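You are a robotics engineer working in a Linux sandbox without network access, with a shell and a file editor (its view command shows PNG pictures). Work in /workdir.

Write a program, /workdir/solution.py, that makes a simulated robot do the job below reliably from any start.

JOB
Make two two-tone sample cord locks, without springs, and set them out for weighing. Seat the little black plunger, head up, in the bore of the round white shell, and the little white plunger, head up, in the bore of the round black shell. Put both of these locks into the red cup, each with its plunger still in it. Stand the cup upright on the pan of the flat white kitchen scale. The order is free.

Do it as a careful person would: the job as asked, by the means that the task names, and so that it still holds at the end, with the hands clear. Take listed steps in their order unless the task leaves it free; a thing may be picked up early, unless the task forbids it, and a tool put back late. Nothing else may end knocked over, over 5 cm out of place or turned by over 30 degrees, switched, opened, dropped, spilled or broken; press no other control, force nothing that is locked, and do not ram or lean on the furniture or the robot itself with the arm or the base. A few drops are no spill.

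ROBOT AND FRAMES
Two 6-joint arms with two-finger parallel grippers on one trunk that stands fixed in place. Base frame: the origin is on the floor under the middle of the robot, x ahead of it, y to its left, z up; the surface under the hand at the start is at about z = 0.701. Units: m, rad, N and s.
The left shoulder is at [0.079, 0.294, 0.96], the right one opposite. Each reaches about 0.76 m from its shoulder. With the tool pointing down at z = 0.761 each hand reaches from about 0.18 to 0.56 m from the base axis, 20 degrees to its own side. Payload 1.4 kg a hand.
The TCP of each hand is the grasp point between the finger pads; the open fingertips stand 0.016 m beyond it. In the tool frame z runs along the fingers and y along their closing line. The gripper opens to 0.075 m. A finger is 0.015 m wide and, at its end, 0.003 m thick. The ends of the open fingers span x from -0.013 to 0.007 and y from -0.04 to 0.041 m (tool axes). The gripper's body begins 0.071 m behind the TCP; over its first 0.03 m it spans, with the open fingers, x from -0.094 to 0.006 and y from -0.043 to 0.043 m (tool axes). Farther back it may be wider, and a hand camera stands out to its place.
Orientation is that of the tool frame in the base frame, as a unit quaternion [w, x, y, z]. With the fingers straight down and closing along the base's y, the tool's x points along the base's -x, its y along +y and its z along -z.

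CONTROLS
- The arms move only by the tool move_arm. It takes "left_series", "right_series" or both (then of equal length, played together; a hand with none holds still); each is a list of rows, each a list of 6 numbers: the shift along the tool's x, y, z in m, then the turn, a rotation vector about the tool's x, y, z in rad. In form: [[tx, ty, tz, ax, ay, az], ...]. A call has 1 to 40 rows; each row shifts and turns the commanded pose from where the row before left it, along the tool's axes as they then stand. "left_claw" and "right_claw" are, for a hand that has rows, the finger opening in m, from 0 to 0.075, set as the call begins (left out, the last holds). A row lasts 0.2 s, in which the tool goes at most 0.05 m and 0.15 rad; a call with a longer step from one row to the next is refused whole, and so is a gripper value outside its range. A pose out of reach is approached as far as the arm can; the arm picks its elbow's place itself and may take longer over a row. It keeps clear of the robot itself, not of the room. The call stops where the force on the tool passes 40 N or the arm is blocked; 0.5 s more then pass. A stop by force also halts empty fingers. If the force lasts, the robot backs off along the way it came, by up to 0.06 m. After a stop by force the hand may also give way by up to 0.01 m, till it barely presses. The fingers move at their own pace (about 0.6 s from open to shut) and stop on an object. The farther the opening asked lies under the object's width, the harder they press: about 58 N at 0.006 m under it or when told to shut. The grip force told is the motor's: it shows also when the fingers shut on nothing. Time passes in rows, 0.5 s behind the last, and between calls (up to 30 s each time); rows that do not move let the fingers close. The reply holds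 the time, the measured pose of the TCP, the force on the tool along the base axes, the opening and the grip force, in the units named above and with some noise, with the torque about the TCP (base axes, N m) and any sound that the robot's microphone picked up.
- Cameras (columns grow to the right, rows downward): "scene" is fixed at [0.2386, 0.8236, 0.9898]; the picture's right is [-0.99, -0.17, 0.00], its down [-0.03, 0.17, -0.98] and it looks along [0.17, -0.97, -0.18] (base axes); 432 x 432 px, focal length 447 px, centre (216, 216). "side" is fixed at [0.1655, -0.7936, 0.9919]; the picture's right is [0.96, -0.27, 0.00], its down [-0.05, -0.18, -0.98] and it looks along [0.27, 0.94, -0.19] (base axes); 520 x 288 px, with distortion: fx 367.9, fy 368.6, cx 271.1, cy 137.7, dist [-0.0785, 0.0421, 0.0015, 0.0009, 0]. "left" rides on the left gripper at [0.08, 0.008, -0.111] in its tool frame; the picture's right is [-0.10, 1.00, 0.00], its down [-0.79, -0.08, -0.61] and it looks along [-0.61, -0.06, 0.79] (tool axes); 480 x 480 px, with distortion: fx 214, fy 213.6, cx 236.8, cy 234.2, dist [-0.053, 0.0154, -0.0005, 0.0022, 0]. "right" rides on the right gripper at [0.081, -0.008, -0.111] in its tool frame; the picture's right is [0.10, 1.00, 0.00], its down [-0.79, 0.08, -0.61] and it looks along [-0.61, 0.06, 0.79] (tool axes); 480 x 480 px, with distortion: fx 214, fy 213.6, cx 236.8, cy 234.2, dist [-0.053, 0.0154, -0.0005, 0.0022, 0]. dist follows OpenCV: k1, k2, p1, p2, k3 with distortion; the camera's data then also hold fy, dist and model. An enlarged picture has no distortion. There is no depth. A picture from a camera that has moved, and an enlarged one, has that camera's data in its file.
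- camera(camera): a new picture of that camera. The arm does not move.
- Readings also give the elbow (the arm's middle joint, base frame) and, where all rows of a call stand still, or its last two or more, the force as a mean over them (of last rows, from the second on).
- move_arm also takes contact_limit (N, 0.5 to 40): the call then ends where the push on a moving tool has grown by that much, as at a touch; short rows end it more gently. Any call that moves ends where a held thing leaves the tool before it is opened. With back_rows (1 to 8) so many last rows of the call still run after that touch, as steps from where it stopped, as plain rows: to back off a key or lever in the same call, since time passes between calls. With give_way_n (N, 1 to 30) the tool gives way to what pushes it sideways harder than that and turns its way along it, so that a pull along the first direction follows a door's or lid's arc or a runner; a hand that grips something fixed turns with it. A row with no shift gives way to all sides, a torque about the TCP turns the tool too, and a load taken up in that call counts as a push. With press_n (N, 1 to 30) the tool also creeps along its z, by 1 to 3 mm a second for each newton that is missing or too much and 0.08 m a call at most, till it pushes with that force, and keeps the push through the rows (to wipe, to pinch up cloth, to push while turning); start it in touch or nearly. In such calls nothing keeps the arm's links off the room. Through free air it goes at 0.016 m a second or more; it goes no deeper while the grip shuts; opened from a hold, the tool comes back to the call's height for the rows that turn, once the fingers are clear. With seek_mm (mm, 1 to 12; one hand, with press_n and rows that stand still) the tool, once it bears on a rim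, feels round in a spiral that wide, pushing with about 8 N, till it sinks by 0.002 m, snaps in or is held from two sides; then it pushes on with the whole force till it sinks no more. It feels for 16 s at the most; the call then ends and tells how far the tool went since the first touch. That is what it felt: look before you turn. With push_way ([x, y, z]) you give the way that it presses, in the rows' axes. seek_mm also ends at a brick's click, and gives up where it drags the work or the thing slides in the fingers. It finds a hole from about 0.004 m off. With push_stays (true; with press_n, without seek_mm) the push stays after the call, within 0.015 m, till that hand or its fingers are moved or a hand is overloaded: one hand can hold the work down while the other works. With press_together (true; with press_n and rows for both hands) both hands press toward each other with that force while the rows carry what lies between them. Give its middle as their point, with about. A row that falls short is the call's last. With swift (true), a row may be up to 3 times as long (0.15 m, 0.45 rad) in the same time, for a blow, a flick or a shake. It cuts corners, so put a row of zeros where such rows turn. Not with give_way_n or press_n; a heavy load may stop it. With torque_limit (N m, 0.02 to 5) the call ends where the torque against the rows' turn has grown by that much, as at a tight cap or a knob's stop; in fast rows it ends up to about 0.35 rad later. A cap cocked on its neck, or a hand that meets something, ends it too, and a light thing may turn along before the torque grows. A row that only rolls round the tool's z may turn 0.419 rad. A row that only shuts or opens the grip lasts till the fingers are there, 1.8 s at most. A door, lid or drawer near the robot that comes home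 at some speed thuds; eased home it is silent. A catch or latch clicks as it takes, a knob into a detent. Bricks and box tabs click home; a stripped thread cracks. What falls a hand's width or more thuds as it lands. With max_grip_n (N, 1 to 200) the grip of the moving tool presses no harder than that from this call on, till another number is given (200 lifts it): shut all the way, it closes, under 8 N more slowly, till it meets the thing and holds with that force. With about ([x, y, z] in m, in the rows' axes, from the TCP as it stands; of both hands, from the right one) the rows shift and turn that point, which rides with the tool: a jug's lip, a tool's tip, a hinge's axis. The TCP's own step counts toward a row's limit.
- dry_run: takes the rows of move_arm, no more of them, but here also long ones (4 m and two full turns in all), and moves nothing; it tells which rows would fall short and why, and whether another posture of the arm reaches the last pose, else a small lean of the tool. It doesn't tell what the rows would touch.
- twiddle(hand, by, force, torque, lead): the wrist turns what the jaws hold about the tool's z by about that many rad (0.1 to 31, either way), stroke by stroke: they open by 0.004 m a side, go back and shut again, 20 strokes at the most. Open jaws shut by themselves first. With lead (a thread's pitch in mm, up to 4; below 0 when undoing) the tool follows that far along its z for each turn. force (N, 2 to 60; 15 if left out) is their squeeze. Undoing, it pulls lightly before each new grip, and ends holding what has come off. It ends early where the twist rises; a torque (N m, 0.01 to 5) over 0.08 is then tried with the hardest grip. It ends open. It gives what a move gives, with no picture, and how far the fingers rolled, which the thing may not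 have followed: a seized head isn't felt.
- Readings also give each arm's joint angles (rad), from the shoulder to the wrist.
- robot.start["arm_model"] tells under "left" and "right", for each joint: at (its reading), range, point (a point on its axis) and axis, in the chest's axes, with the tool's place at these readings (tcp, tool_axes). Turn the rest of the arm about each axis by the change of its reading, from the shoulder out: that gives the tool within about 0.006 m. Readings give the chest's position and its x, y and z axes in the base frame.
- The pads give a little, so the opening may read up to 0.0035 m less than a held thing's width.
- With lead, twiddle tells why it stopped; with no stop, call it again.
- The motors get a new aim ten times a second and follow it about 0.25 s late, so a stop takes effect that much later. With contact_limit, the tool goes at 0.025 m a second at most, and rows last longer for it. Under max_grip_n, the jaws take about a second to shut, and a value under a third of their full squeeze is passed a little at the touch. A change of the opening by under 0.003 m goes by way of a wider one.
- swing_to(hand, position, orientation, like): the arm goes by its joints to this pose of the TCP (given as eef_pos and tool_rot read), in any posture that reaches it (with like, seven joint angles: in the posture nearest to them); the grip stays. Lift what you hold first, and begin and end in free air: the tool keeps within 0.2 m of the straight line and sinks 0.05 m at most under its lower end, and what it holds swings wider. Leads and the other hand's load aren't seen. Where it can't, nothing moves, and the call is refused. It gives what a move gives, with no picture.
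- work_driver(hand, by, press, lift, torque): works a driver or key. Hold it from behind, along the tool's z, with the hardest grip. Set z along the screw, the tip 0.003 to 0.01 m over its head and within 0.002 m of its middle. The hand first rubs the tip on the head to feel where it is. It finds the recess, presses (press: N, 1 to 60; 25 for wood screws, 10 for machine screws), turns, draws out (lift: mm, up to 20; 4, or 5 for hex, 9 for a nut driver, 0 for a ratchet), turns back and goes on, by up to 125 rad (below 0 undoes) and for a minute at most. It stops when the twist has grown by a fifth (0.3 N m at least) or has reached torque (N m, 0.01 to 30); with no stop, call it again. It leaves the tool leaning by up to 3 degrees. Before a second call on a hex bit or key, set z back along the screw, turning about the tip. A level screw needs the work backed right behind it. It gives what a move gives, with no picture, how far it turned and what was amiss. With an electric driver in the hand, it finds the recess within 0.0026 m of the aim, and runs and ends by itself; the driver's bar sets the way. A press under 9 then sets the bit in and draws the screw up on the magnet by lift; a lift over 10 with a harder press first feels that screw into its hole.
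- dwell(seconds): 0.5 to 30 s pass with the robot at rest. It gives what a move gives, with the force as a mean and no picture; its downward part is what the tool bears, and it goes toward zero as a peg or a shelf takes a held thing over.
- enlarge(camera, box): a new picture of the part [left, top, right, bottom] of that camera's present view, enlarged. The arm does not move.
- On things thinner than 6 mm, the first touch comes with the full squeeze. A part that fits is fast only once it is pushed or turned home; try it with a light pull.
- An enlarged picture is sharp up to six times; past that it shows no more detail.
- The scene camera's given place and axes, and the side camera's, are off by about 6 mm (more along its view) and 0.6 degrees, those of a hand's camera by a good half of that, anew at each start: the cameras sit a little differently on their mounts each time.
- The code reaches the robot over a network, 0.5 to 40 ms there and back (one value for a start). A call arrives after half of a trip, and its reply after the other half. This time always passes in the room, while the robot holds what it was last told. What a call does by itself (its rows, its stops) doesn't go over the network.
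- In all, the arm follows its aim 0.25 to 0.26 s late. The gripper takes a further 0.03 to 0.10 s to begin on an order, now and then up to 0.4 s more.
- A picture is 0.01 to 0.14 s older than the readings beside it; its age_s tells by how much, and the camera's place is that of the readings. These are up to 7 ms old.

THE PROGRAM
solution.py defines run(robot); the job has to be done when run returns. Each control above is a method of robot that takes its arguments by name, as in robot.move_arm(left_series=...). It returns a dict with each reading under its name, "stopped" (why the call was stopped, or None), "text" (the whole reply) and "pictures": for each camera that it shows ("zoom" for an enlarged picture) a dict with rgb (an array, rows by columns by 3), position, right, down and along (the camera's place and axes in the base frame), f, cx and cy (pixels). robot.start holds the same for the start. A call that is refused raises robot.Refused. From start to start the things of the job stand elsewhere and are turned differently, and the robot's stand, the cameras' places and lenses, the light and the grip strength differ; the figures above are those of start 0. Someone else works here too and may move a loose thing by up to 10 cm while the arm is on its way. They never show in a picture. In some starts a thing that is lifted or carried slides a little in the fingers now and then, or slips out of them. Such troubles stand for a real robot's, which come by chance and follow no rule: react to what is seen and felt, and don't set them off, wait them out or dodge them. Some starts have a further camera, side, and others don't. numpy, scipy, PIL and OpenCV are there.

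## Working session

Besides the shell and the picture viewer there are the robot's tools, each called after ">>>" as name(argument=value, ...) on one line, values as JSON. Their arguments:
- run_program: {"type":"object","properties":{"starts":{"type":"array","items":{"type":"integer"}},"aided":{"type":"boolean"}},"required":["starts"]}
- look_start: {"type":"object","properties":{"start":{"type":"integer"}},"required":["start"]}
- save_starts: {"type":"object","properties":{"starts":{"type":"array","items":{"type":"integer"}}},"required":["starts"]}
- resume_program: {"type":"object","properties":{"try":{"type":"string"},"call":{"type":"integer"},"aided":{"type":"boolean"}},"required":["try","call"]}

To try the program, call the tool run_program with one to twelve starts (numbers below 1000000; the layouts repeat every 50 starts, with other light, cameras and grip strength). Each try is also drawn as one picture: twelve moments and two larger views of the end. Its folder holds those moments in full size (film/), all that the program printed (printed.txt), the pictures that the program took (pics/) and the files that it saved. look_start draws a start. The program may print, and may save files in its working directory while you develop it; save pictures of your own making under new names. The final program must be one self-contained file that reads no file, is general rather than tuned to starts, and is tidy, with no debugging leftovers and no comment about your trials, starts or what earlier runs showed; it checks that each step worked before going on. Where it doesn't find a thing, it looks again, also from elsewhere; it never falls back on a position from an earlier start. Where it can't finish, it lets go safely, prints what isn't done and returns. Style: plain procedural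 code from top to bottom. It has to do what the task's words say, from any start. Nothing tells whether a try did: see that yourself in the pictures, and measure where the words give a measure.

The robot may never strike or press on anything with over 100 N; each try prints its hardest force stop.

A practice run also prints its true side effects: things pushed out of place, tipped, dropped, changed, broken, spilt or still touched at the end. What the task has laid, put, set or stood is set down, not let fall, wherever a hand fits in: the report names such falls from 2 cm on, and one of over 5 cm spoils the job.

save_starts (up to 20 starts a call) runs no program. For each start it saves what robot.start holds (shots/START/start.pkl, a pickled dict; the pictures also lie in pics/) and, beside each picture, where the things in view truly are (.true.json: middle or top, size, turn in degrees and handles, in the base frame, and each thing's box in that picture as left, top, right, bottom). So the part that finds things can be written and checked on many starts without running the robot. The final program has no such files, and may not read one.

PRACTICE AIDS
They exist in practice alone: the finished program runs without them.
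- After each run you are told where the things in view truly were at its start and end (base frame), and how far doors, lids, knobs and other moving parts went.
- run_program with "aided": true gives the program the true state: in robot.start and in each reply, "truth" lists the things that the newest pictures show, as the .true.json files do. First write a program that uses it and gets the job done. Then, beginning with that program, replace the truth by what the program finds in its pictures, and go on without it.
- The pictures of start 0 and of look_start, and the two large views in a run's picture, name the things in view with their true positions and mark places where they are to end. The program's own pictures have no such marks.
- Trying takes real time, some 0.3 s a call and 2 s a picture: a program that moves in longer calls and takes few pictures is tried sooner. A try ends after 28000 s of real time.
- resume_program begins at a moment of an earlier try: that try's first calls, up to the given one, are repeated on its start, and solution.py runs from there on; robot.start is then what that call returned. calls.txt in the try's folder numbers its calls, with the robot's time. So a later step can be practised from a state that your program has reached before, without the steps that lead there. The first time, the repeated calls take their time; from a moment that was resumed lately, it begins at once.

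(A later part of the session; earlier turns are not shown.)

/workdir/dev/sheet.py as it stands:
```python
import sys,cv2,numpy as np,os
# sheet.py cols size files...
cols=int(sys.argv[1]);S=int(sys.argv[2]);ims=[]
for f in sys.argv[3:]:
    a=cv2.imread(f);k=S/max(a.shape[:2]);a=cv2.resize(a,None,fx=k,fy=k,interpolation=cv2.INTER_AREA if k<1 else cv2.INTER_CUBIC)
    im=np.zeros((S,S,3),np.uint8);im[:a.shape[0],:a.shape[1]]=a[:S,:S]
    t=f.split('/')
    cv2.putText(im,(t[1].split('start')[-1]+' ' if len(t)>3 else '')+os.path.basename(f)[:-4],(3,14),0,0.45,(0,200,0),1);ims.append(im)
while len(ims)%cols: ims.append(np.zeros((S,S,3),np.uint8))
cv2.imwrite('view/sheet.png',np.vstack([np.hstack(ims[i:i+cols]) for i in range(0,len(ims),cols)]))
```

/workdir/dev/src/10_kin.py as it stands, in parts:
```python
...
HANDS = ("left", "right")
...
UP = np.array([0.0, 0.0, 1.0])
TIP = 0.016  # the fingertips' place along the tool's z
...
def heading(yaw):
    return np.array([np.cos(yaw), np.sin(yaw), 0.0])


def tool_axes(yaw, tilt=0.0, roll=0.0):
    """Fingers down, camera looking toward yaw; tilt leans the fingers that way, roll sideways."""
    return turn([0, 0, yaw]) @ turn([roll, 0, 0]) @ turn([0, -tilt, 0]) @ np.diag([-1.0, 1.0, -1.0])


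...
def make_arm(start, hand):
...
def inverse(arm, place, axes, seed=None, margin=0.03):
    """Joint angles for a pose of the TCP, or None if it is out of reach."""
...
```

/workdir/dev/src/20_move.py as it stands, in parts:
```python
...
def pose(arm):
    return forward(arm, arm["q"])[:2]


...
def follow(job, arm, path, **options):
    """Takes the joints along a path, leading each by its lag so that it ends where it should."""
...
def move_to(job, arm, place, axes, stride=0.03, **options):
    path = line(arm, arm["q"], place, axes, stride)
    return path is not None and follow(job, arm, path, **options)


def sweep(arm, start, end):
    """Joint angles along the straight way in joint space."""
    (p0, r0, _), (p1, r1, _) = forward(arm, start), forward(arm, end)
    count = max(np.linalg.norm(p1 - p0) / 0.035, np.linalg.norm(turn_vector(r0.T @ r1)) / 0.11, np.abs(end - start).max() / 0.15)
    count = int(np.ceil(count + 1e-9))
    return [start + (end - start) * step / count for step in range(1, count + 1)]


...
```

View /workdir/view/a.png

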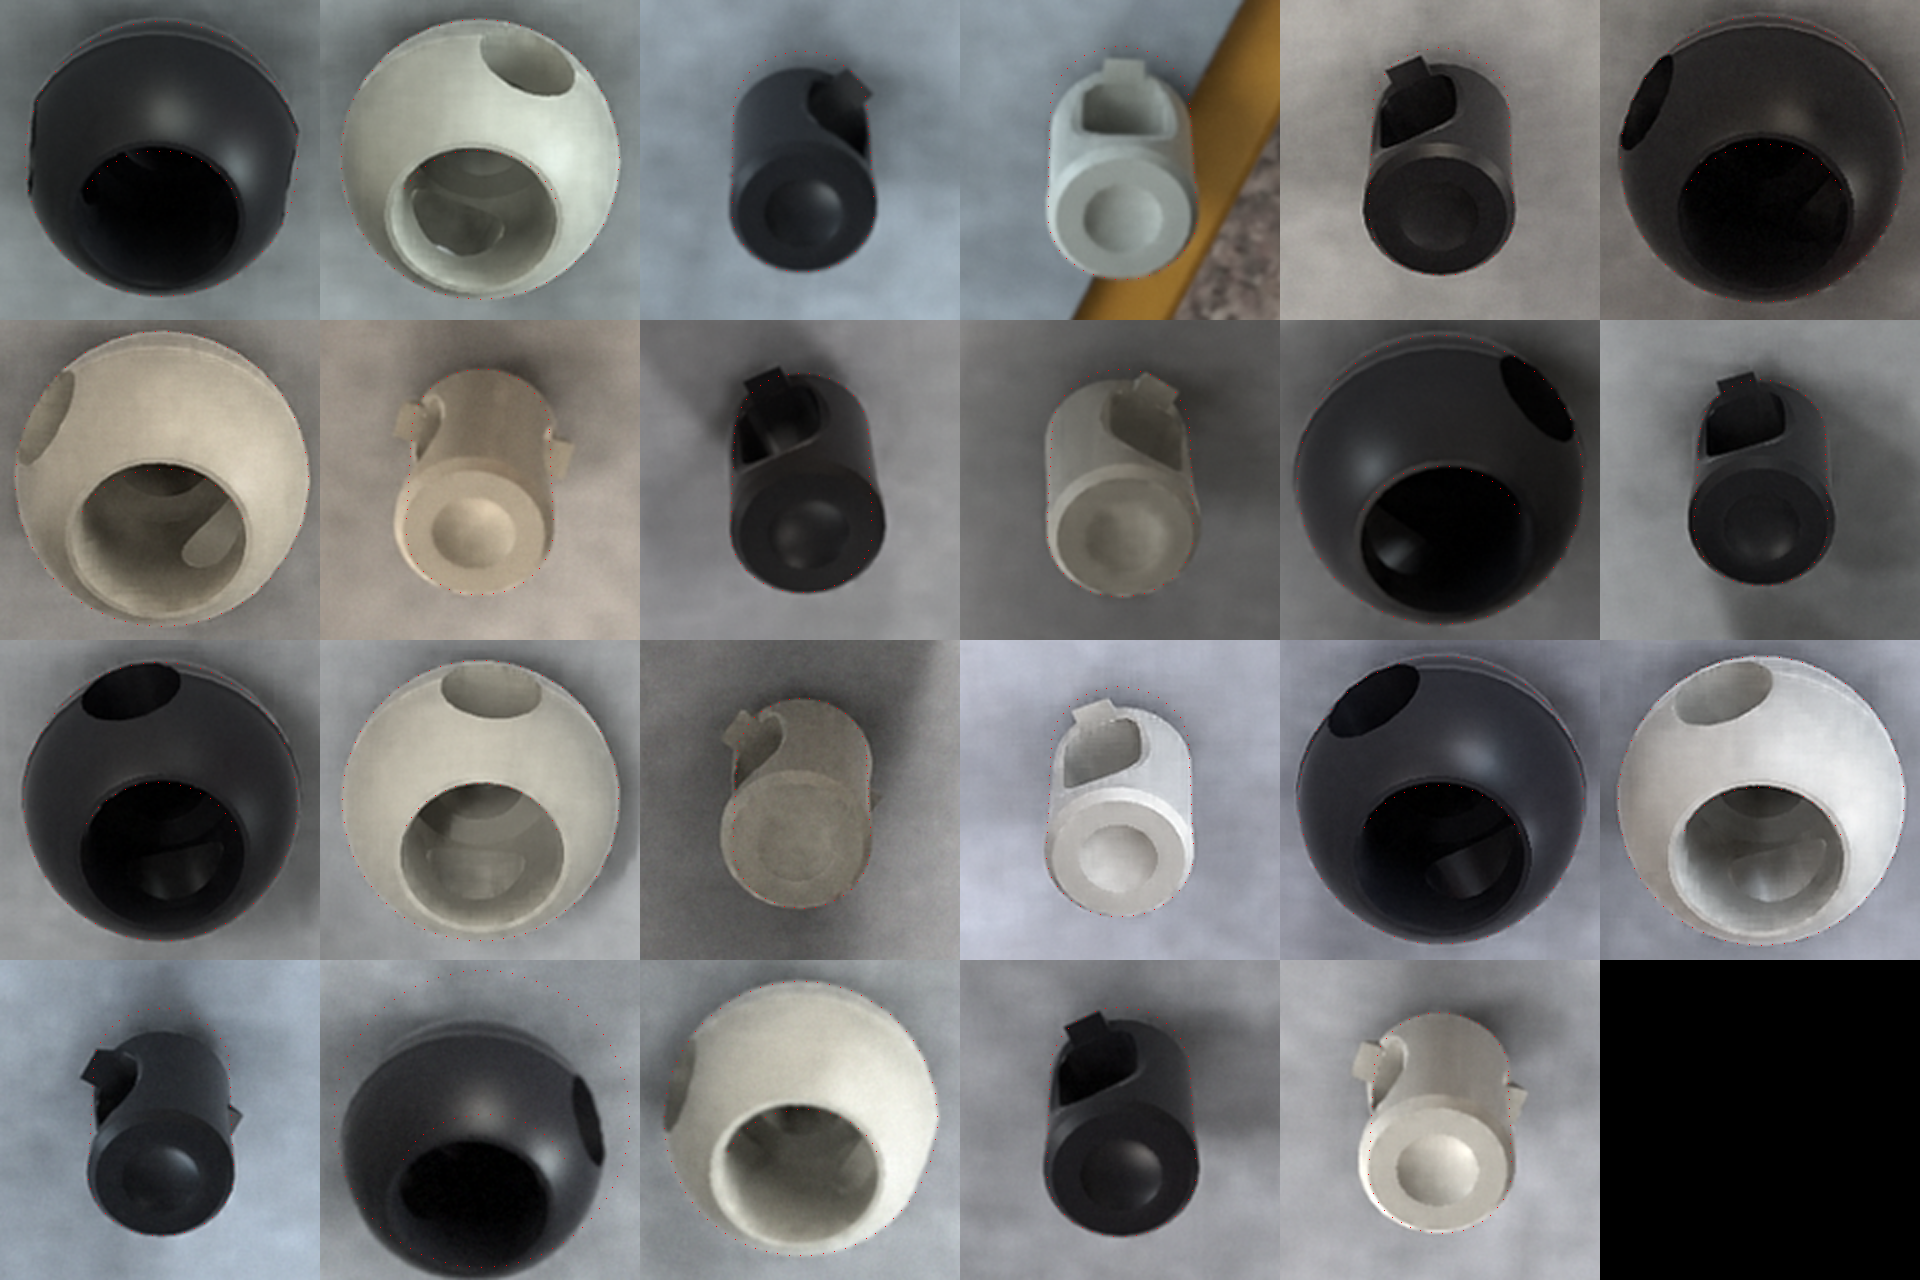

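```bash
cd /workdir; cat > dev/exp_prof.py <<'E'

import pickle
np.set_printoptions(linewidth=200,suppress=True,precision=1)
def proj(c,P):
    d=P-c['position'];x=d@c['right']/(d@c['along']);y=d@c['down']/(d@c['along'])
    return c['cx']+c['f']*x,c['cy']+c['f']*y
def park(job,arm):
    sg=1 if arm['hand']=='left' else -1
    p,R=pose(arm)
    if p[2]<0.85: move_to(job,arm,np.r_[p[:2],0.87],R)
    follow(job,arm,sweep(arm,arm['q'],inverse(arm,np.array([0.3,0.4*sg,0.97]),tool_axes(0.3*sg))))
def run(robot):
    job={'robot':robot};arms={h:make_arm(robot.start,h) for h in HANDS};out=[]
    park(job,arms['right']);h='left';arm=arms[h]
    for P,yaws in (([0.312,-0.017,0.709],(-0.55,-1.3)),([0.344,0.056,0.709],(-1.0,))):
      P=np.array(P)
      for yaw in yaws:
        R=tool_axes(yaw,0.85)
        T=P+UP*0.008+heading(yaw)*0.035-TIP*R[:,2]
        q=inverse(arm,T+UP*0.1,R)
        follow(job,arm,sweep(arm,arm['q'],q),claw=0.075)
        move_to(job,arm,T,R)
        c=robot.camera(camera=h)['pictures'][h]
        u,v=proj(c,P)
        z=robot.enlarge(camera=h,box=[int(u-40),int(v-40),int(u+40),int(v+40)])['pictures']['zoom']
        out.append(dict(h=h,P=P,q=arm['q'],full=c,zoom=z))
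        move_to(job,arm,T+UP*0.1,R)
    pickle.dump(out,open('log.pkl','wb'))
    # where the robot's body stops the hand
    for yaw,tilt,z in ((0,0,0.72),(0,0,0.8),(0,0,0.9),(0,0.8,0.76),(-1.57,0,0.72)):
        R=tool_axes(yaw,tilt);T=np.array([0.38,0.1,0.9])
        follow(job,arm,sweep(arm,arm['q'],inverse(arm,T,R)))
        print(yaw,tilt,z,robot.dry_run(left_series=[[*map(float,R.T@(UP*(z-0.9))),0,0,0],[*map(float,R.T@np.array([-0.3,0,0])),0,0,0]])['text'])
E
cat dev/src/10_kin.py dev/src/20_move.py dev/exp_prof.py > solution.py
```

```text
(no output)
```

>>> run_program(starts=[0])

```text
start 0: the program ran to its end; ended at 27 s after 26 calls; force stops 0; side effects: none; picture: runs/011_start0/film.png
truly, at the start (base frame, m): cord lock plunger middle [0.312, -0.017, 0.709], turned -18.0 degrees; shell bore top [0.344, 0.056, 0.702], turned -69.0 degrees; cord lock plunger middle [0.287, -0.134, 0.709], turned 135.0 degrees; shell bore top [0.244, 0.106, 0.702], turned -97.0 degrees; cord lock shell middle [0.244, 0.106, 0.709], turned -97.0 degrees; red cup for rejects middle [0.46, 0.14, 0.734], turned -90.0 degrees; cord lock shell middle [0.344, 0.056, 0.709], turned -69.0 degrees; kitchen scale pan top [0.658, 0.11, 0.719], turned -90.0 degrees; cord lock middle [0.458, 0.279, 0.718], turned 20.0 degrees; cord lock middle [0.473, 0.259, 0.718], turned -3.0 degrees; captive push button middle [0.459, 0.301, 0.724], slid to -0.0 (shut 0.0, open 0.003); cord lock middle [0.491, 0.259, 0.718], turned -14.0 degrees; cord lock middle [0.459, 0.301, 0.717], turned -157.0 degrees; captive push button middle [0.493, 0.266, 0.716], slid to -0.0 (shut 0.0, open 0.003); cord lock middle [0.489, 0.298, 0.718], turned 122.0 degrees; cord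 lock middle [0.463, 0.326, 0.718], turned 151.0 degrees
truly, at the end (base frame, m): cord lock plunger middle [0.312, -0.017, 0.709], turned -18.0 degrees; shell bore top [0.344, 0.056, 0.702], turned -69.0 degrees; cord lock plunger middle [0.287, -0.134, 0.709], turned 135.0 degrees; shell bore top [0.244, 0.106, 0.702], turned -97.0 degrees; cord lock shell middle [0.244, 0.106, 0.709], turned -97.0 degrees; red cup for rejects middle [0.46, 0.14, 0.734], turned -90.0 degrees; cord lock shell middle [0.344, 0.056, 0.709], turned -69.0 degrees; kitchen scale pan top [0.658, 0.11, 0.719], turned -90.0 degrees; small spring middle [0.402, 0.094, 0.703], turned -145.0 degrees; small spring middle [0.406, 0.086, 0.703], turned -84.0 degrees; small spring middle [0.418, 0.075, 0.703], turned 104.0 degrees; small spring middle [0.421, 0.067, 0.703], turned 34.0 degrees; small spring middle [0.429, 0.078, 0.703], turned -148.0 degrees; small spring middle [0.402, 0.033, 0.703], turned 48.0 degrees; small spring middle [0.388, 0.025, 0.703], turned -76.0 degrees; small spring middle [0.405, 0.026, 0.703], turned -121.0 degrees
truly, parts that move: captive push button slides from 0 (shut) to 3 (open) mm: -0 at the start, -0 to -0 on the way, -0 at the end; kitchen scale tare button slides from 0 (shut) to 2 (open) mm: -0 at the start, -0 to -0 on the way, -0 at the end
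0 0 0.72 left hand would fall short: row 2 (row 2: the arm would meet the robot's body; short by 0.183 m and 0.0 rad; no clear posture reaches the last pose from here)
0 0 0.8 left hand would fall short: row 2 (row 2: the arm would meet the robot's body; short by 0.09 m and 0.0 rad; no clear posture reaches the last pose from here)
0 0 0.9 every row is in reach
0 0.8 0.76 left hand would fall short: row 2 (row 2: the arm would meet the robot's body; short by 0.238 m and 0.0 rad; no clear posture reaches the last pose from here)
-1.57 0 0.72 left hand would fall short: row 2 (row 2: the arm would meet the robot's body; short by 0.13 m and 0.0 rad; no clear posture reaches the last pose from here)
```

```bash
cd /workdir; python3 dev/sheet.py 3 640 $(ls runs/011*/pics/*zoom.png)
```

```text
(no output)
```

View /workdir/view/sheet.png

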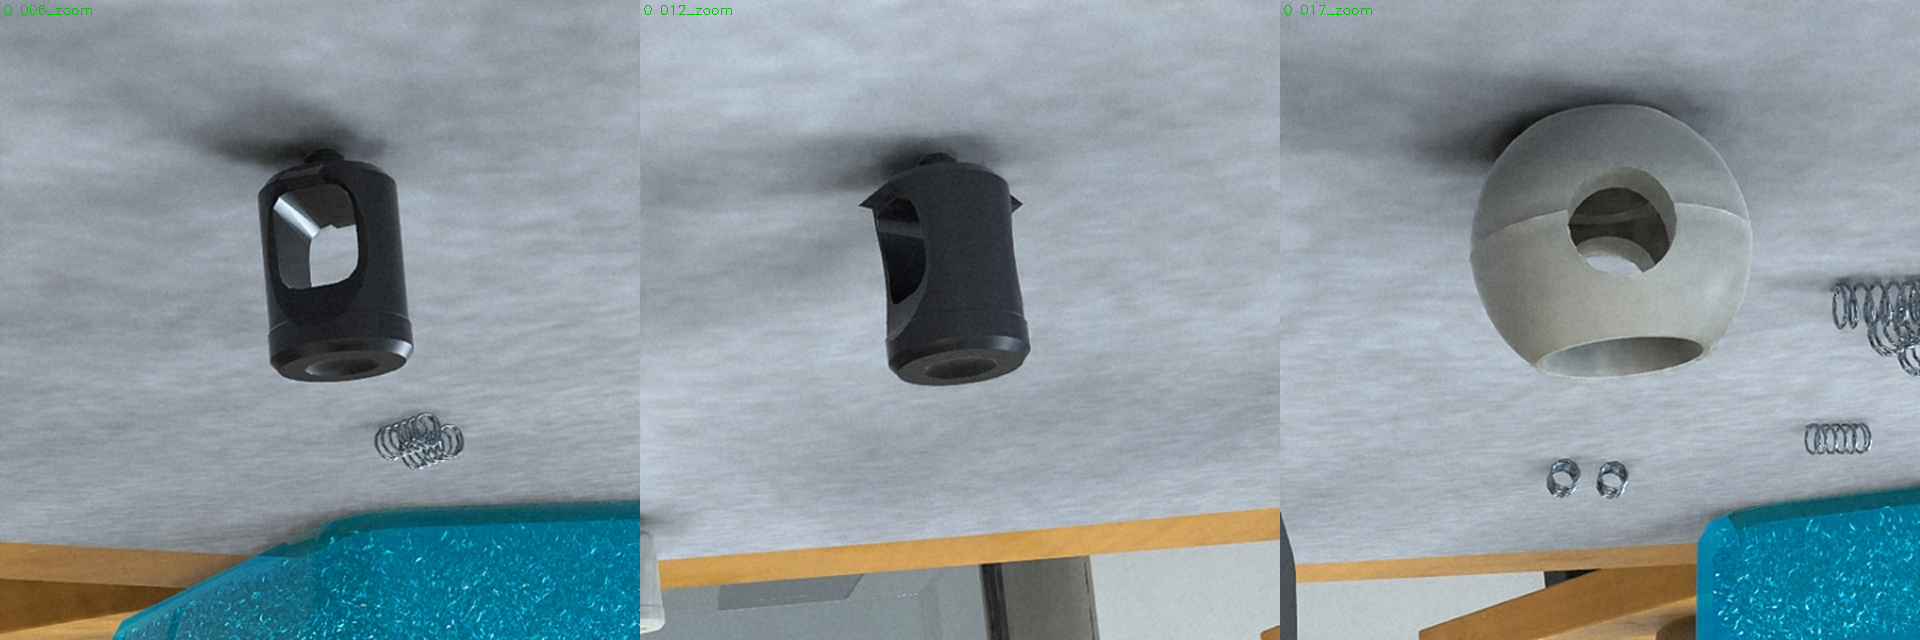

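```bash
cd /workdir && ls && ls dev dev/src && cat dev/src/10_kin.py dev/src/20_move.py
```

```text
dev
pics
runs
shots
solution.py
start0
view
dev:
an1.py
an2.py
an3.py
exp_data.py
exp_prof.py
kin.py
mont.py
one.py
sheet.py
src
summ.py
tfit.py

dev/src:
10_kin.py
20_move.py
30_fit.py
import cv2
import numpy as np
from scipy import ndimage
from scipy.spatial.transform import Rotation

HANDS = ("left", "right")
JOINTS = [0, 1, 3, 4, 5, 6]  # the six joints that move, among the seven that are read
UP = np.array([0.0, 0.0, 1.0])
TIP = 0.016  # the fingertips' place along the tool's z


# ---------------------------------------------------------------- geometry

def unit(v):
    return v / np.linalg.norm(v)


def turn(rotvec):
    return cv2.Rodrigues(np.asarray(rotvec, float))[0]


def turn_vector(matrix):
    return Rotation.from_matrix(matrix).as_rotvec()


def wrap(angle):
    return (angle + np.pi) % (2 * np.pi) - np.pi


def heading(yaw):
    return np.array([np.cos(yaw), np.sin(yaw), 0.0])


def tool_axes(yaw, tilt=0.0, roll=0.0):
    """Fingers down, camera looking toward yaw; tilt leans the fingers that way, roll sideways."""
    return turn([0, 0, yaw]) @ turn([roll, 0, 0]) @ turn([0, -tilt, 0]) @ np.diag([-1.0, 1.0, -1.0])


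# ---------------------------------------------------------------- kinematics

def make_arm(start, hand):
    model = start["arm_model"][hand]
    chest = np.array(start["chest position"])
    axes = np.array(model["axis"])[JOINTS]
    at = np.array(model["at"])[JOINTS]
    return {
        "hand": hand,
        "at": at,
        "range": np.array(model["range"])[JOINTS],
        "points": np.array(model["point"])[JOINTS] + chest,
        "axes": axes / np.linalg.norm(axes, axis=1, keepdims=True),
        "tcp": np.array(model["tcp"]) + chest,
        "tool": Rotation.from_matrix(np.array(model["tool_axes"]).T).as_matrix(),
        "q": at.copy(),  # joint angles as read
        "aim": at.copy(),  # where the motors are believed to aim
        "band": np.array([4.5, 12.0, 6.0, 6.0, 6.0, 6.0]) * 1e-3,  # lag of a sliding joint
        "side": np.zeros(6),  # the way each joint last slid
    }


def forward(arm, q):
    """The TCP's place and axes, and the Jacobian, at joint angles q."""
    rot, shift, points, axes = np.eye(3), np.zeros(3), [], []
    for point, axis, angle in zip(arm["points"], arm["axes"], q - arm["at"]):
        points.append(rot @ point + shift)
        axes.append(rot @ axis)
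        step = turn(axis * angle)
        shift = shift + rot @ (point - step @ point)
        rot = rot @ step
    place = rot @ arm["tcp"] + shift
    axes = np.array(axes)
    return place, rot @ arm["tool"], np.vstack([np.cross(axes, place - np.array(points)).T, axes.T])


def inverse(arm, place, axes, seed=None, margin=0.03):
    """Joint angles for a pose of the TCP, or None if it is out of reach."""
    if seed is None:
        away = place - arm["points"][0]
        bearing = np.arctan2(away[1], away[0])
        sign = arm["axes"][0][2]
        twist = wrap(np.arctan2(axes[1, 1], axes[0, 1]) - np.pi / 2 - bearing)
        seed = np.array([sign * bearing, 0.7, 1.6, 0.6, 1.57, -sign * twist])
    q = np.array(seed, float)
    for _ in range(30):
        p, rot, jacobian = forward(arm, q)
        error = np.r_[place - p, cv2.Rodrigues(axes @ rot.T)[0].ravel()]
        if np.abs(error).max() < 2e-5:
            low, high = arm["range"].T
            return q if np.all(q > low + margin) and np.all(q < high - margin) and q[2] > 0.55 else None
        step = np.linalg.solve(jacobian.T @ jacobian + 1e-5 * np.eye(6), jacobian.T @ error)
        q += step * min(1.0, 0.4 / np.abs(step).max())
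    return None


def read_joints(arm, reply):
    """The joint readings, refined by the finer reading of the TCP."""
    read = np.array(reply[arm["hand"] + "_joint angles"])[JOINTS]
    place, _, jacobian = forward(arm, read)
    system = np.vstack([jacobian[:3] / 1.2e-4, np.eye(6) / 3e-4])
    target = np.r_[(np.array(reply[arm["hand"] + "_eef_pos"]) - place) / 1.2e-4, np.zeros(6)]
    return read + np.linalg.lstsq(system, target, rcond=None)[0]


# ---------------------------------------------------------------- moving

def pose(arm):
    return forward(arm, arm["q"])[:2]


def tips(arm):
    place, axes = pose(arm)
    return place + TIP * axes[:, 2]


def rows_between(arm, aims):
    """Rows that take the commanded pose through these sets of joint angles."""
    rows, (place, axes, _) = [], forward(arm, aims[0])
    for aim in aims[1:]:
        next_place, next_axes, _ = forward(arm, aim)
        row = np.r_[axes.T @ (next_place - place), turn_vector(axes.T @ next_axes)]
        parts = int(np.ceil(max(np.linalg.norm(row[:3]) / 0.047, np.linalg.norm(row[3:]) / 0.145, 1e-9)))
        for part in range(parts):
            shift = turn(row[3:] * part / parts).T @ row[:3]
            rows.append([float(x) for x in np.r_[shift, row[3:]] / parts])
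        place, axes = next_place, next_axes
    return rows


def play(job, arm, aims, claw=None, **options):
    """Sends the motors through these aims. A joint that slid tells where its aim really is."""
    hand, before = arm["hand"], arm["q"]
    rows = rows_between(arm, [arm["aim"]] + list(aims))
    if claw is not None:
        options[hand + "_claw"] = float(claw)
    for first in range(0, len(rows), 40):
        reply = job["robot"].move_arm(**{hand + "_series": rows[first:first + 40]}, **options)
        if reply["stopped"]:
            break
    job["reply"] = reply
    q, band = read_joints(arm, reply), arm["band"]
    arm["q"] = q
    last = aims[-1] - (aims[-2] if len(aims) > 1 else arm["aim"])
    way = np.sign(np.where(np.abs(last) > 2 * band, last, q - before))
    slid = np.abs(q - before) > 0.0035
    short = "out of reach" in reply["text"]
    if reply["stopped"] or short:
        arm["aim"], arm["side"] = q.copy(), np.zeros(6)
    else:
        arm["aim"] = np.where(slid, q + way * band, np.clip(aims[-1], q - band, q + band))
        arm["side"] = np.where(slid, way, arm["side"])
    return not reply["stopped"] and not short


def follow(job, arm, path, **options):
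    """Takes the joints along a path, leading each by its lag so that it ends where it should."""
    aims, last, lead = [], arm["q"], np.zeros(6)
    for q in path:
        step = q - last
        lead = np.where(np.abs(step) > 0.0012, np.sign(step) * arm["band"], lead)
        aims.append(q + lead)
        last = q
    return play(job, arm, aims, **options)


def line(arm, q, place, axes, stride=0.03):
    """Joint angles along a straight way of the TCP from q to a pose, or None."""
    from_place, from_axes, _ = forward(arm, q)
    rotation = turn_vector(from_axes.T @ axes)
    count = int(np.ceil(max(np.linalg.norm(place - from_place) / stride, np.linalg.norm(rotation) / 0.11, 1e-9)))
    path = []
    for share in np.arange(1, count + 1) / count:
        q = inverse(arm, from_place + share * (place - from_place), from_axes @ turn(share * rotation), q, 0.0)
        if q is None:
            return None
        path.append(q)
    return path


def move_to(job, arm, place, axes, stride=0.03, **options):
    path = line(arm, arm["q"], place, axes, stride)
    return path is not None and follow(job, arm, path, **options)


def sweep(arm, start, end):
    """Joint angles along the straight way in joint space."""
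    (p0, r0, _), (p1, r1, _) = forward(arm, start), forward(arm, end)
    count = max(np.linalg.norm(p1 - p0) / 0.035, np.linalg.norm(turn_vector(r0.T @ r1)) / 0.11, np.abs(end - start).max() / 0.15)
    count = int(np.ceil(count + 1e-9))
    return [start + (end - start) * step / count for step in range(1, count + 1)]


def set_claw(job, arm, opening, **options):
    """Opens or shuts the fingers, with every motor aiming at the place where its joint stands."""
    play(job, arm, [arm["q"]] * 3, claw=opening, **options)
    return job["reply"][arm["hand"] + "_opening"]
```

```bash
cd /workdir && cat dev/src/30_fit.py && cat dev/tfit.py && cat dev/exp_prof.py
```

```text
# ---------------------------------------------------------------- fitting parts in enlarged pictures
# Places and directions in this section are in the camera's own frame.

BALL = 0.0095  # a shell is a ball of this radius,
BALL_BELOW, BALL_ABOVE = 0.0082, 0.0076  # cut off so far below and above its middle,
BORE = 0.0054  # with a bore of this radius
PEG, PEG_HEIGHT = 0.0049, 0.015  # a plunger's radius and height


def camera_axes(picture):
    axes = np.column_stack([picture["right"], picture["down"], picture["along"]])
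    u, _, vt = np.linalg.svd(axes)
    return u @ vt


def pixels(picture, points):
    return points[..., :2] / points[..., 2:] * picture["f"] + [picture["cx"], picture["cy"]]


def ray(picture, pixel):
    return np.array([(pixel[0] - picture["cx"]) / picture["f"], (pixel[1] - picture["cy"]) / picture["f"], 1.0])


def edge_channels(picture, blur=0.8):
    """Brightness and warmth of colour, scaled so that their edges count alike."""
    rgb = picture["rgb"].astype(np.float32)
    grey = rgb @ np.float32([0.3, 0.5, 0.2])
    warmth = 3.0 * (0.5 * (rgb[..., 0] + rgb[..., 1]) - rgb[..., 2] * np.median((rgb[..., 0] + rgb[..., 1] + 1) / (2 * rgb[..., 2] + 1)))
    return np.dstack([cv2.GaussianBlur(grey, (0, 0), blur), cv2.GaussianBlur(warmth, (0, 0), blur + 0.5)])


def ring(middle, axis, radius, angles, toward):
    """Points and tangents of a circle; angle 0 lies on the side of the direction toward."""
    first = unit(toward - axis * (toward @ axis))
    second = np.cross(axis, first)
    cos, sin = np.cos(angles)[:, None], np.sin(angles)[:, None]
    return middle + radius * (cos * first + sin * second), cos * second - sin * first


def shell_outline(middle, axis, bore=False):
    """The curves that a shell shows: its limb and, if asked, the near edge of its bore."""
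    view, distance = unit(middle), np.linalg.norm(middle)
    limb_middle = middle - view * BALL ** 2 / distance
    limb_radius = BALL * np.sqrt(1 - (BALL / distance) ** 2)
    curves = [ring(limb_middle, view, limb_radius, np.linspace(0, 2 * np.pi, 150, endpoint=False), np.array([0.0, 1.0, 0.0]))]
    if bore:
        curves.append(ring(middle + BALL_ABOVE * axis, axis, BORE, np.linspace(-1.2, 1.2, 36), -view))
    return curves


def plunger_outline(foot, axis):
    """The curves that a plunger shows: the near edge of its foot, its sides and the far edge of its head."""
    view = unit(foot)
    head = foot + (PEG_HEIGHT - 0.0006) * axis
    way = -view if view @ axis < 0 else view
    arc = np.linspace(-1.5, 1.5, 40)
    curves = [ring(foot, axis, PEG, arc, way), ring(head, axis, PEG, np.pi + arc, way)]
    flanks = ring(foot, axis, PEG, np.array([-1, 1]) * np.arccos(min(1.0, PEG / np.linalg.norm(np.cross(foot, axis)))), -view)[0]
    for flank in flanks:
        heights = np.linspace(0.0005, PEG_HEIGHT - 0.001, 22)[:, None]
        curves.append((flank + heights * axis, np.tile(axis, (len(heights), 1))))
    return curves


def outline_in_picture(picture, curves):
    points, tangents = (np.vstack(part) for part in zip(*curves))
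    at = pixels(picture, points)
    along = pixels(picture, points + 1e-4 * tangents) - at
    along /= np.linalg.norm(along, axis=1, keepdims=True) + 1e-12
    return at, along[:, ::-1] * [1, -1]


def edge_offsets(channels, at, normals, reach):
    """How far along each normal the nearest clear edge lies, and how strong it is."""
    steps = np.arange(-reach - 1, reach + 1.01, 0.5)
    profile = 0
    for slide in (-2.0, -1.0, 0.0, 1.0, 2.0):
        spots = (at + slide * normals[:, ::-1] * [1, -1])[:, None] + steps[:, None] * normals[:, None]
        spots = spots.astype(np.float32)
        profile = profile + cv2.remap(channels, spots[..., 0], spots[..., 1], cv2.INTER_CUBIC, borderMode=cv2.BORDER_REPLICATE) / 5
    slope = np.linalg.norm(profile[:, 2:] - profile[:, :-2], axis=2)
    steps = steps[1:-1]
    peaks = (slope[:, 1:-1] >= slope[:, :-2]) & (slope[:, 1:-1] > slope[:, 2:])
    score = peaks * np.sqrt(slope[:, 1:-1]) * np.exp(-0.5 * (steps[1:-1] / (0.8 * reach)) ** 2)
    best, rows = score.argmax(axis=1) + 1, np.arange(len(at))
    before, top, after = slope[rows, best - 1], slope[rows, best], slope[rows, best + 1]
    offsets = steps[best] + 0.25 * np.clip((after - before) / np.maximum(2 * top - before - after, 1e-6), -1, 1)
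    return offsets, np.where(score.max(axis=1) > 0, top, 0.0)


def fit_outline(picture, channels, outline, start, spread, hidden=None, reaches=(6, 4, 3, 2, 2)):
    """Moves an outline's parameters onto the edges. Returns them, the share that fits and their scatter."""
    values, spread = np.array(start, float), np.array(spread, float)
    for reach in reaches:
        at, normals = outline_in_picture(picture, outline(values))
        offsets, strength = edge_offsets(channels, at, normals, reach)
        seen = np.all((at > 3) & (at < np.array(channels.shape[1::-1]) - 4), axis=1)
        if hidden is not None:
            seen &= ~hidden(at)
        trust = seen * np.clip((strength - 1.0) / 4.0, 0, 1)
        slopes = np.column_stack([((outline_in_picture(picture, outline(values + step))[0] - at) * normals).sum(axis=1) / step.sum()
                                  for step in np.diag(spread * 1e-3)])
        change = np.zeros(len(values))
        for width in np.geomspace(reach, 0.25 * reach, 6):
            miss = offsets - slopes @ change
            weight = trust / (1 + (miss / width) ** 2) ** 2
            normal = slopes.T @ (weight[:, None] * slopes) + np.diag(0.5 / spread ** 2)
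            change = np.linalg.solve(normal, slopes.T @ (weight * offsets) + 0.5 * (start - values) / spread ** 2)
        values = values + change
    share = (trust * (np.abs(miss) < 0.8)).sum() / max(seen.sum(), 1)
    return values, share, np.sqrt(0.5 * np.diag(np.linalg.inv(normal)))


def best_shifts(picture, channels, curves, reach, count=3, hidden=None):
    """The shifts in the picture, up to reach, at which an outline lies best on edges."""
    at, normals = outline_in_picture(picture, curves)
    if hidden is not None:
        at, normals = at[~hidden(at)], normals[~hidden(at)]
    smooth = cv2.GaussianBlur(channels, (0, 0), 1.2)
    dx, dy = (cv2.Sobel(smooth, cv2.CV_32F, a, b, scale=0.125) for a, b in ((1, 0), (0, 1)))
    size = np.sqrt((dx ** 2 + dy ** 2).sum(axis=2))
    scale = size / (size ** 2 + 2.0 ** 2) / (size + 1e-6)
    field = np.dstack([(dx ** 2 - dy ** 2).sum(axis=2) * scale, 2 * (dx * dy).sum(axis=2) * scale])
    field = cv2.GaussianBlur(field, (0, 0), 1.3)
    total = np.zeros((2 * reach + 1, 2 * reach + 1), np.float32)
    for (u, v), (nx, ny) in list(zip(np.round(at).astype(int), normals))[::2]:
        left, top = max(u - reach, 0), max(v - reach, 0)
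        patch = field[top:max(v + reach + 1, 0), left:max(u + reach + 1, 0)] @ np.float32([nx * nx - ny * ny, 2 * nx * ny])
        total[top - v + reach:, left - u + reach:][:patch.shape[0], :patch.shape[1]] += patch
    shifts = []
    for _ in range(count):
        v, u = np.unravel_index(total.argmax(), total.shape)
        shifts.append(np.array([u - reach, v - reach], float))
        total[max(v - 6, 0):v + 7, max(u - 6, 0):u + 7] = -np.inf
    return shifts


def find_part(picture, kind, guess, axis, reach, hidden=None):
    """Finds an upright shell's middle or plunger's foot near a guess. Returns it and the share that fits."""
    channels = edge_channels(picture)
    shape = shell_outline if kind == "shell" else plunger_outline
    best = (guess, 0.0)
    for scale in (1.0, 0.955, 1.045):
        place = guess * scale
        for shift in best_shifts(picture, channels, shape(place, axis), reach, 2, hidden):
            start = ray(picture, pixels(picture, place) + shift) * place[2]
            found, share, _ = fit_outline(picture, channels, lambda v: shape(v, axis), start, [0.01] * 3, hidden)
            if share > best[1]:
                best = (found, share)
        if best[1] > 0.7:
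            break
    return best
import pickle,glob,time,sys
for f in ('10_kin','30_fit'): exec(open(f'dev/src/{f}.py').read())
np.set_printoptions(linewidth=200,suppress=True,precision=2)
def draw(z,curves,w=100,k=2):
    at,_=outline_in_picture(z,curves);c=at.mean(0).round().astype(int)
    a=cv2.copyMakeBorder(z['rgb'][...,::-1],w,w,w,w,0)[c[1]:c[1]+2*w,c[0]:c[0]+2*w]
    a=cv2.resize(a,None,fx=k,fy=k,interpolation=cv2.INTER_CUBIC)
    for p in at[::2]: cv2.circle(a,tuple(np.round((p-c+w+0.5)*k-0.5).astype(int)),0,(0,0,255),-1)
    return a
if __name__=='__main__':
  ims=[]
  for f in sorted(glob.glob('runs/010_*/log.pkl')):
    for e in pickle.load(open(f,'rb')):
        z=e['zoom'];C=camera_axes(z);kind=e['t']['name'].split()[-1]
        P=np.array(e['t']['centre']);P[2]=0.7092 if kind=='shell' else 0.701
        g=C.T@(P-z['position']);ax=C.T@UP;t=time.time()
        X,sh=find_part(z,kind,g,ax,120)
        print(f[5:-8],e['h'],kind,'off',(C@(X-g))*1000,'depth',round(1000*(X[2]-g[2]),1),round(sh,2),round(time.time()-t,2))
        ims.append(draw(z,shell_outline(X,ax,True) if kind=='shell' else plunger_outline(X,ax),80,2))
  while len(ims)%6: ims.append(ims[0]*0)
  cv2.imwrite('view/a.png',np.vstack([np.hstack(ims[i:i+6]) for i in range(0,len(ims),6)]))
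  D=[]
  for kk,P0,qc,qm,r,z in pickle.load(open('runs/007_start0/log.pkl','rb')):
    C=camera_axes(z);g=C.T@(np.array([0.344,0.056,0.7092])-z['position'])
    X,sh=find_part(z,'shell',g,C.T@UP,80);D.append((X-g)*1000)
  print(np.mean(D,0),np.std(D,0),np.array(D)[:,2])

import pickle
np.set_printoptions(linewidth=200,suppress=True,precision=1)
def proj(c,P):
    d=P-c['position'];x=d@c['right']/(d@c['along']);y=d@c['down']/(d@c['along'])
    return c['cx']+c['f']*x,c['cy']+c['f']*y
def park(job,arm):
    sg=1 if arm['hand']=='left' else -1
    p,R=pose(arm)
    if p[2]<0.85: move_to(job,arm,np.r_[p[:2],0.87],R)
    follow(job,arm,sweep(arm,arm['q'],inverse(arm,np.array([0.3,0.4*sg,0.97]),tool_axes(0.3*sg))))
def run(robot):
    job={'robot':robot};arms={h:make_arm(robot.start,h) for h in HANDS};out=[]
    park(job,arms['right']);h='left';arm=arms[h]
    for P,yaws in (([0.312,-0.017,0.709],(-0.55,-1.3)),([0.344,0.056,0.709],(-1.0,))):
      P=np.array(P)
      for yaw in yaws:
        R=tool_axes(yaw,0.85)
        T=P+UP*0.008+heading(yaw)*0.035-TIP*R[:,2]
        q=inverse(arm,T+UP*0.1,R)
        follow(job,arm,sweep(arm,arm['q'],q),claw=0.075)
        move_to(job,arm,T,R)
        c=robot.camera(camera=h)['pictures'][h]
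        u,v=proj(c,P)
        z=robot.enlarge(camera=h,box=[int(u-40),int(v-40),int(u+40),int(v+40)])['pictures']['zoom']
        out.append(dict(h=h,P=P,q=arm['q'],full=c,zoom=z))
        move_to(job,arm,T+UP*0.1,R)
    pickle.dump(out,open('log.pkl','wb'))
    # where the robot's body stops the hand
    for yaw,tilt,z in ((0,0,0.72),(0,0,0.8),(0,0,0.9),(0,0.8,0.76),(-1.57,0,0.72)):
        R=tool_axes(yaw,tilt);T=np.array([0.38,0.1,0.9])
        follow(job,arm,sweep(arm,arm['q'],inverse(arm,T,R)))
        print(yaw,tilt,z,robot.dry_run(left_series=[[*map(float,R.T@(UP*(z-0.9))),0,0,0],[*map(float,R.T@np.array([-0.3,0,0])),0,0,0]])['text'])
```

```bash
cd /workdir && ls runs runs/011_start0 runs/011_start0/pics && cat dev/sheet.py dev/one.py && python3 dev/sheet.py 3 480 runs/011_start0/pics/*zoom.png && cat shots/0/pics/000_left.true.json | head -c 3000
```

```text
runs:
004_start0
005_start0
006_start0
007_start0
008_start0
009_start0
010_start1
010_start2
010_start22
010_start3
010_start4
010_start5
011_start0

runs/011_start0:
calls.txt
film
film.png
log.pkl
pics
printed.txt
solution.py

runs/011_start0/pics:
000_left.json
000_left.png
000_right.json
000_right.png
000_scene.json
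000_scene.png
000_side.json
000_side.png
005_left.json
005_left.png
006_zoom.json
006_zoom.png
011_left.json
011_left.png
012_zoom.json
012_zoom.png
016_left.json
016_left.png
017_zoom.json
017_zoom.png
import sys,cv2,numpy as np,os
# sheet.py cols size files...
cols=int(sys.argv[1]);S=int(sys.argv[2]);ims=[]
for f in sys.argv[3:]:
    a=cv2.imread(f);k=S/max(a.shape[:2]);a=cv2.resize(a,None,fx=k,fy=k,interpolation=cv2.INTER_AREA if k<1 else cv2.INTER_CUBIC)
    im=np.zeros((S,S,3),np.uint8);im[:a.shape[0],:a.shape[1]]=a[:S,:S]
    t=f.split('/')
    cv2.putText(im,(t[1].split('start')[-1]+' ' if len(t)>3 else '')+os.path.basename(f)[:-4],(3,14),0,0.45,(0,200,0),1);ims.append(im)
while len(ims)%cols: ims.append(np.zeros((S,S,3),np.uint8))
cv2.imwrite('view/sheet.png',np.vstack([np.hstack(ims[i:i+cols]) for i in range(0,len(ims),cols)]))
import pickle,numpy as np,cv2,sys
rows=[]
for s in sys.argv[1:]:
    d=pickle.load(open(f'shots/{s}/start.pkl','rb'))
    ims=[]
    for c in ('left','right','scene','side'):
        im=np.zeros((480,480,3),np.uint8)
        if c in d['pictures']:
            a=d['pictures'][c]['rgb'][:480,:480,::-1]
            im[:a.shape[0],:a.shape[1]]=a
        cv2.putText(im,f'{s} {c}',(5,470),0,0.7,(0,255,0),2)
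        ims.append(im)
    rows.append(np.hstack(ims))
cv2.imwrite('view/one.png',np.vstack(rows))
{"time_s": 0.0, "things": [{"name": "cord lock plunger", "centre": [0.312, -0.017, 0.709], "size": [0.01, 0.01, 0.015], "yaw": -18.0, "tilt": 0, "foot_top_z": [0.701, 0.716], "box": [99, 120, 109, 129]}, {"name": "shell bore", "top": [0.344, 0.056, 0.702], "size": [0.006, 0.006], "yaw": -69.0}, {"name": "cord lock plunger", "centre": [0.287, -0.134, 0.709], "size": [0.01, 0.01, 0.015], "yaw": 135.0, "tilt": 0, "foot_top_z": [0.701, 0.716], "box": [21, 114, 34, 123]}, {"name": "shell bore", "top": [0.244, 0.106, 0.702], "size": [0.006, 0.006], "yaw": -97.0}, {"name": "cord lock shell", "centre": [0.244, 0.106, 0.709], "size": [0.019, 0.019, 0.016], "yaw": -97.0, "tilt": 0, "foot_top_z": [0.701, 0.717], "box": [158, 48, 174, 67]}, {"name": "red cup for rejects", "centre": [0.46, 0.14, 0.734], "size": [0.082, 0.08, 0.065], "yaw": -90.0, "tilt": 0, "foot_top_z": [0.701, 0.767], "box": [191, 180, 239, 232]}, {"name": "cord lock shell", "centre": [0.344, 0.056, 0.709], "size": [0.019, 0.019, 0.016], "yaw": -69.0, "tilt": 0, "foot_top_z": [0.701, 0.717], "box": [148, 133, 161, 146]}, {"name": "kitchen scale pan", "top": [0.658, 0.11, 0.719], "size": [0.146, 0.14], "yaw": -90.0}, {"name": "cord lock", "centre": [0.458, 0.279, 0.718], "size": [0.019, 0.019, 0.016], "yaw": 20.0, "tilt": 104, "foot_top_z": [0.704, 0.733], "box": [288, 185, 298, 196]}, {"name": "cord lock", "centre": [0.473, 0.259, 0.718], "size": [0.019, 0.019, 0.016], "yaw": -3.0, "tilt": 103, "foot_top_z": [0.704, 0.733], "box": [277, 194, 287, 204]}, {"name": "captive push button", "centre": [0.459, 0.301, 0.724], "handles": [[0.459, 0.301, 0.73]], "moves": "slides", "axis": [0.0, 0.0, -1.0], "now": -0.0, "shut_open":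 [0.0, 0.003], "box": [302, 189, 309, 195]}, {"name": "cord lock", "centre": [0.491, 0.259, 0.718], "size": [0.019, 0.019, 0.016], "yaw": -14.0, "tilt": 104, "foot_top_z": [0.706, 0.731], "box": [277, 203, 287, 213]}, {"name": "cord lock", "centre": [0.459, 0.301, 0.717], "size": [0.019, 0.019, 0.016], "yaw": -157.0, "tilt": 0, "foot_top_z": [0.709, 0.724], "box": [299, 184, 310, 195]}, {"name": "captive push button", "centre": [0.493, 0.266, 0.716], "handles": [[0.494, 0.271, 0.715]], "moves": "slides", "axis": [-0.2, -0.95, 0.25], "now": -0.0, "shut_open": [0.0, 0.003]}, {"name": "cord lock", "centre": [0.489, 0.298, 0.718], "size": [0.019, 0.019, 0.016], "yaw": 122.0, "tilt": 62, "foot_top_z": [0.703, 0.733], "box": [297, 200, 308, 209]}, {"name": "cord lock", "centre": [0.463, 0.326, 0.718], "size": [0.019, 0.019, 0.016], "yaw": 151.0, "tilt": 96, "foot_top_z": [0.707, 0.728], "box": [314, 185, 325, 196]}]}
```

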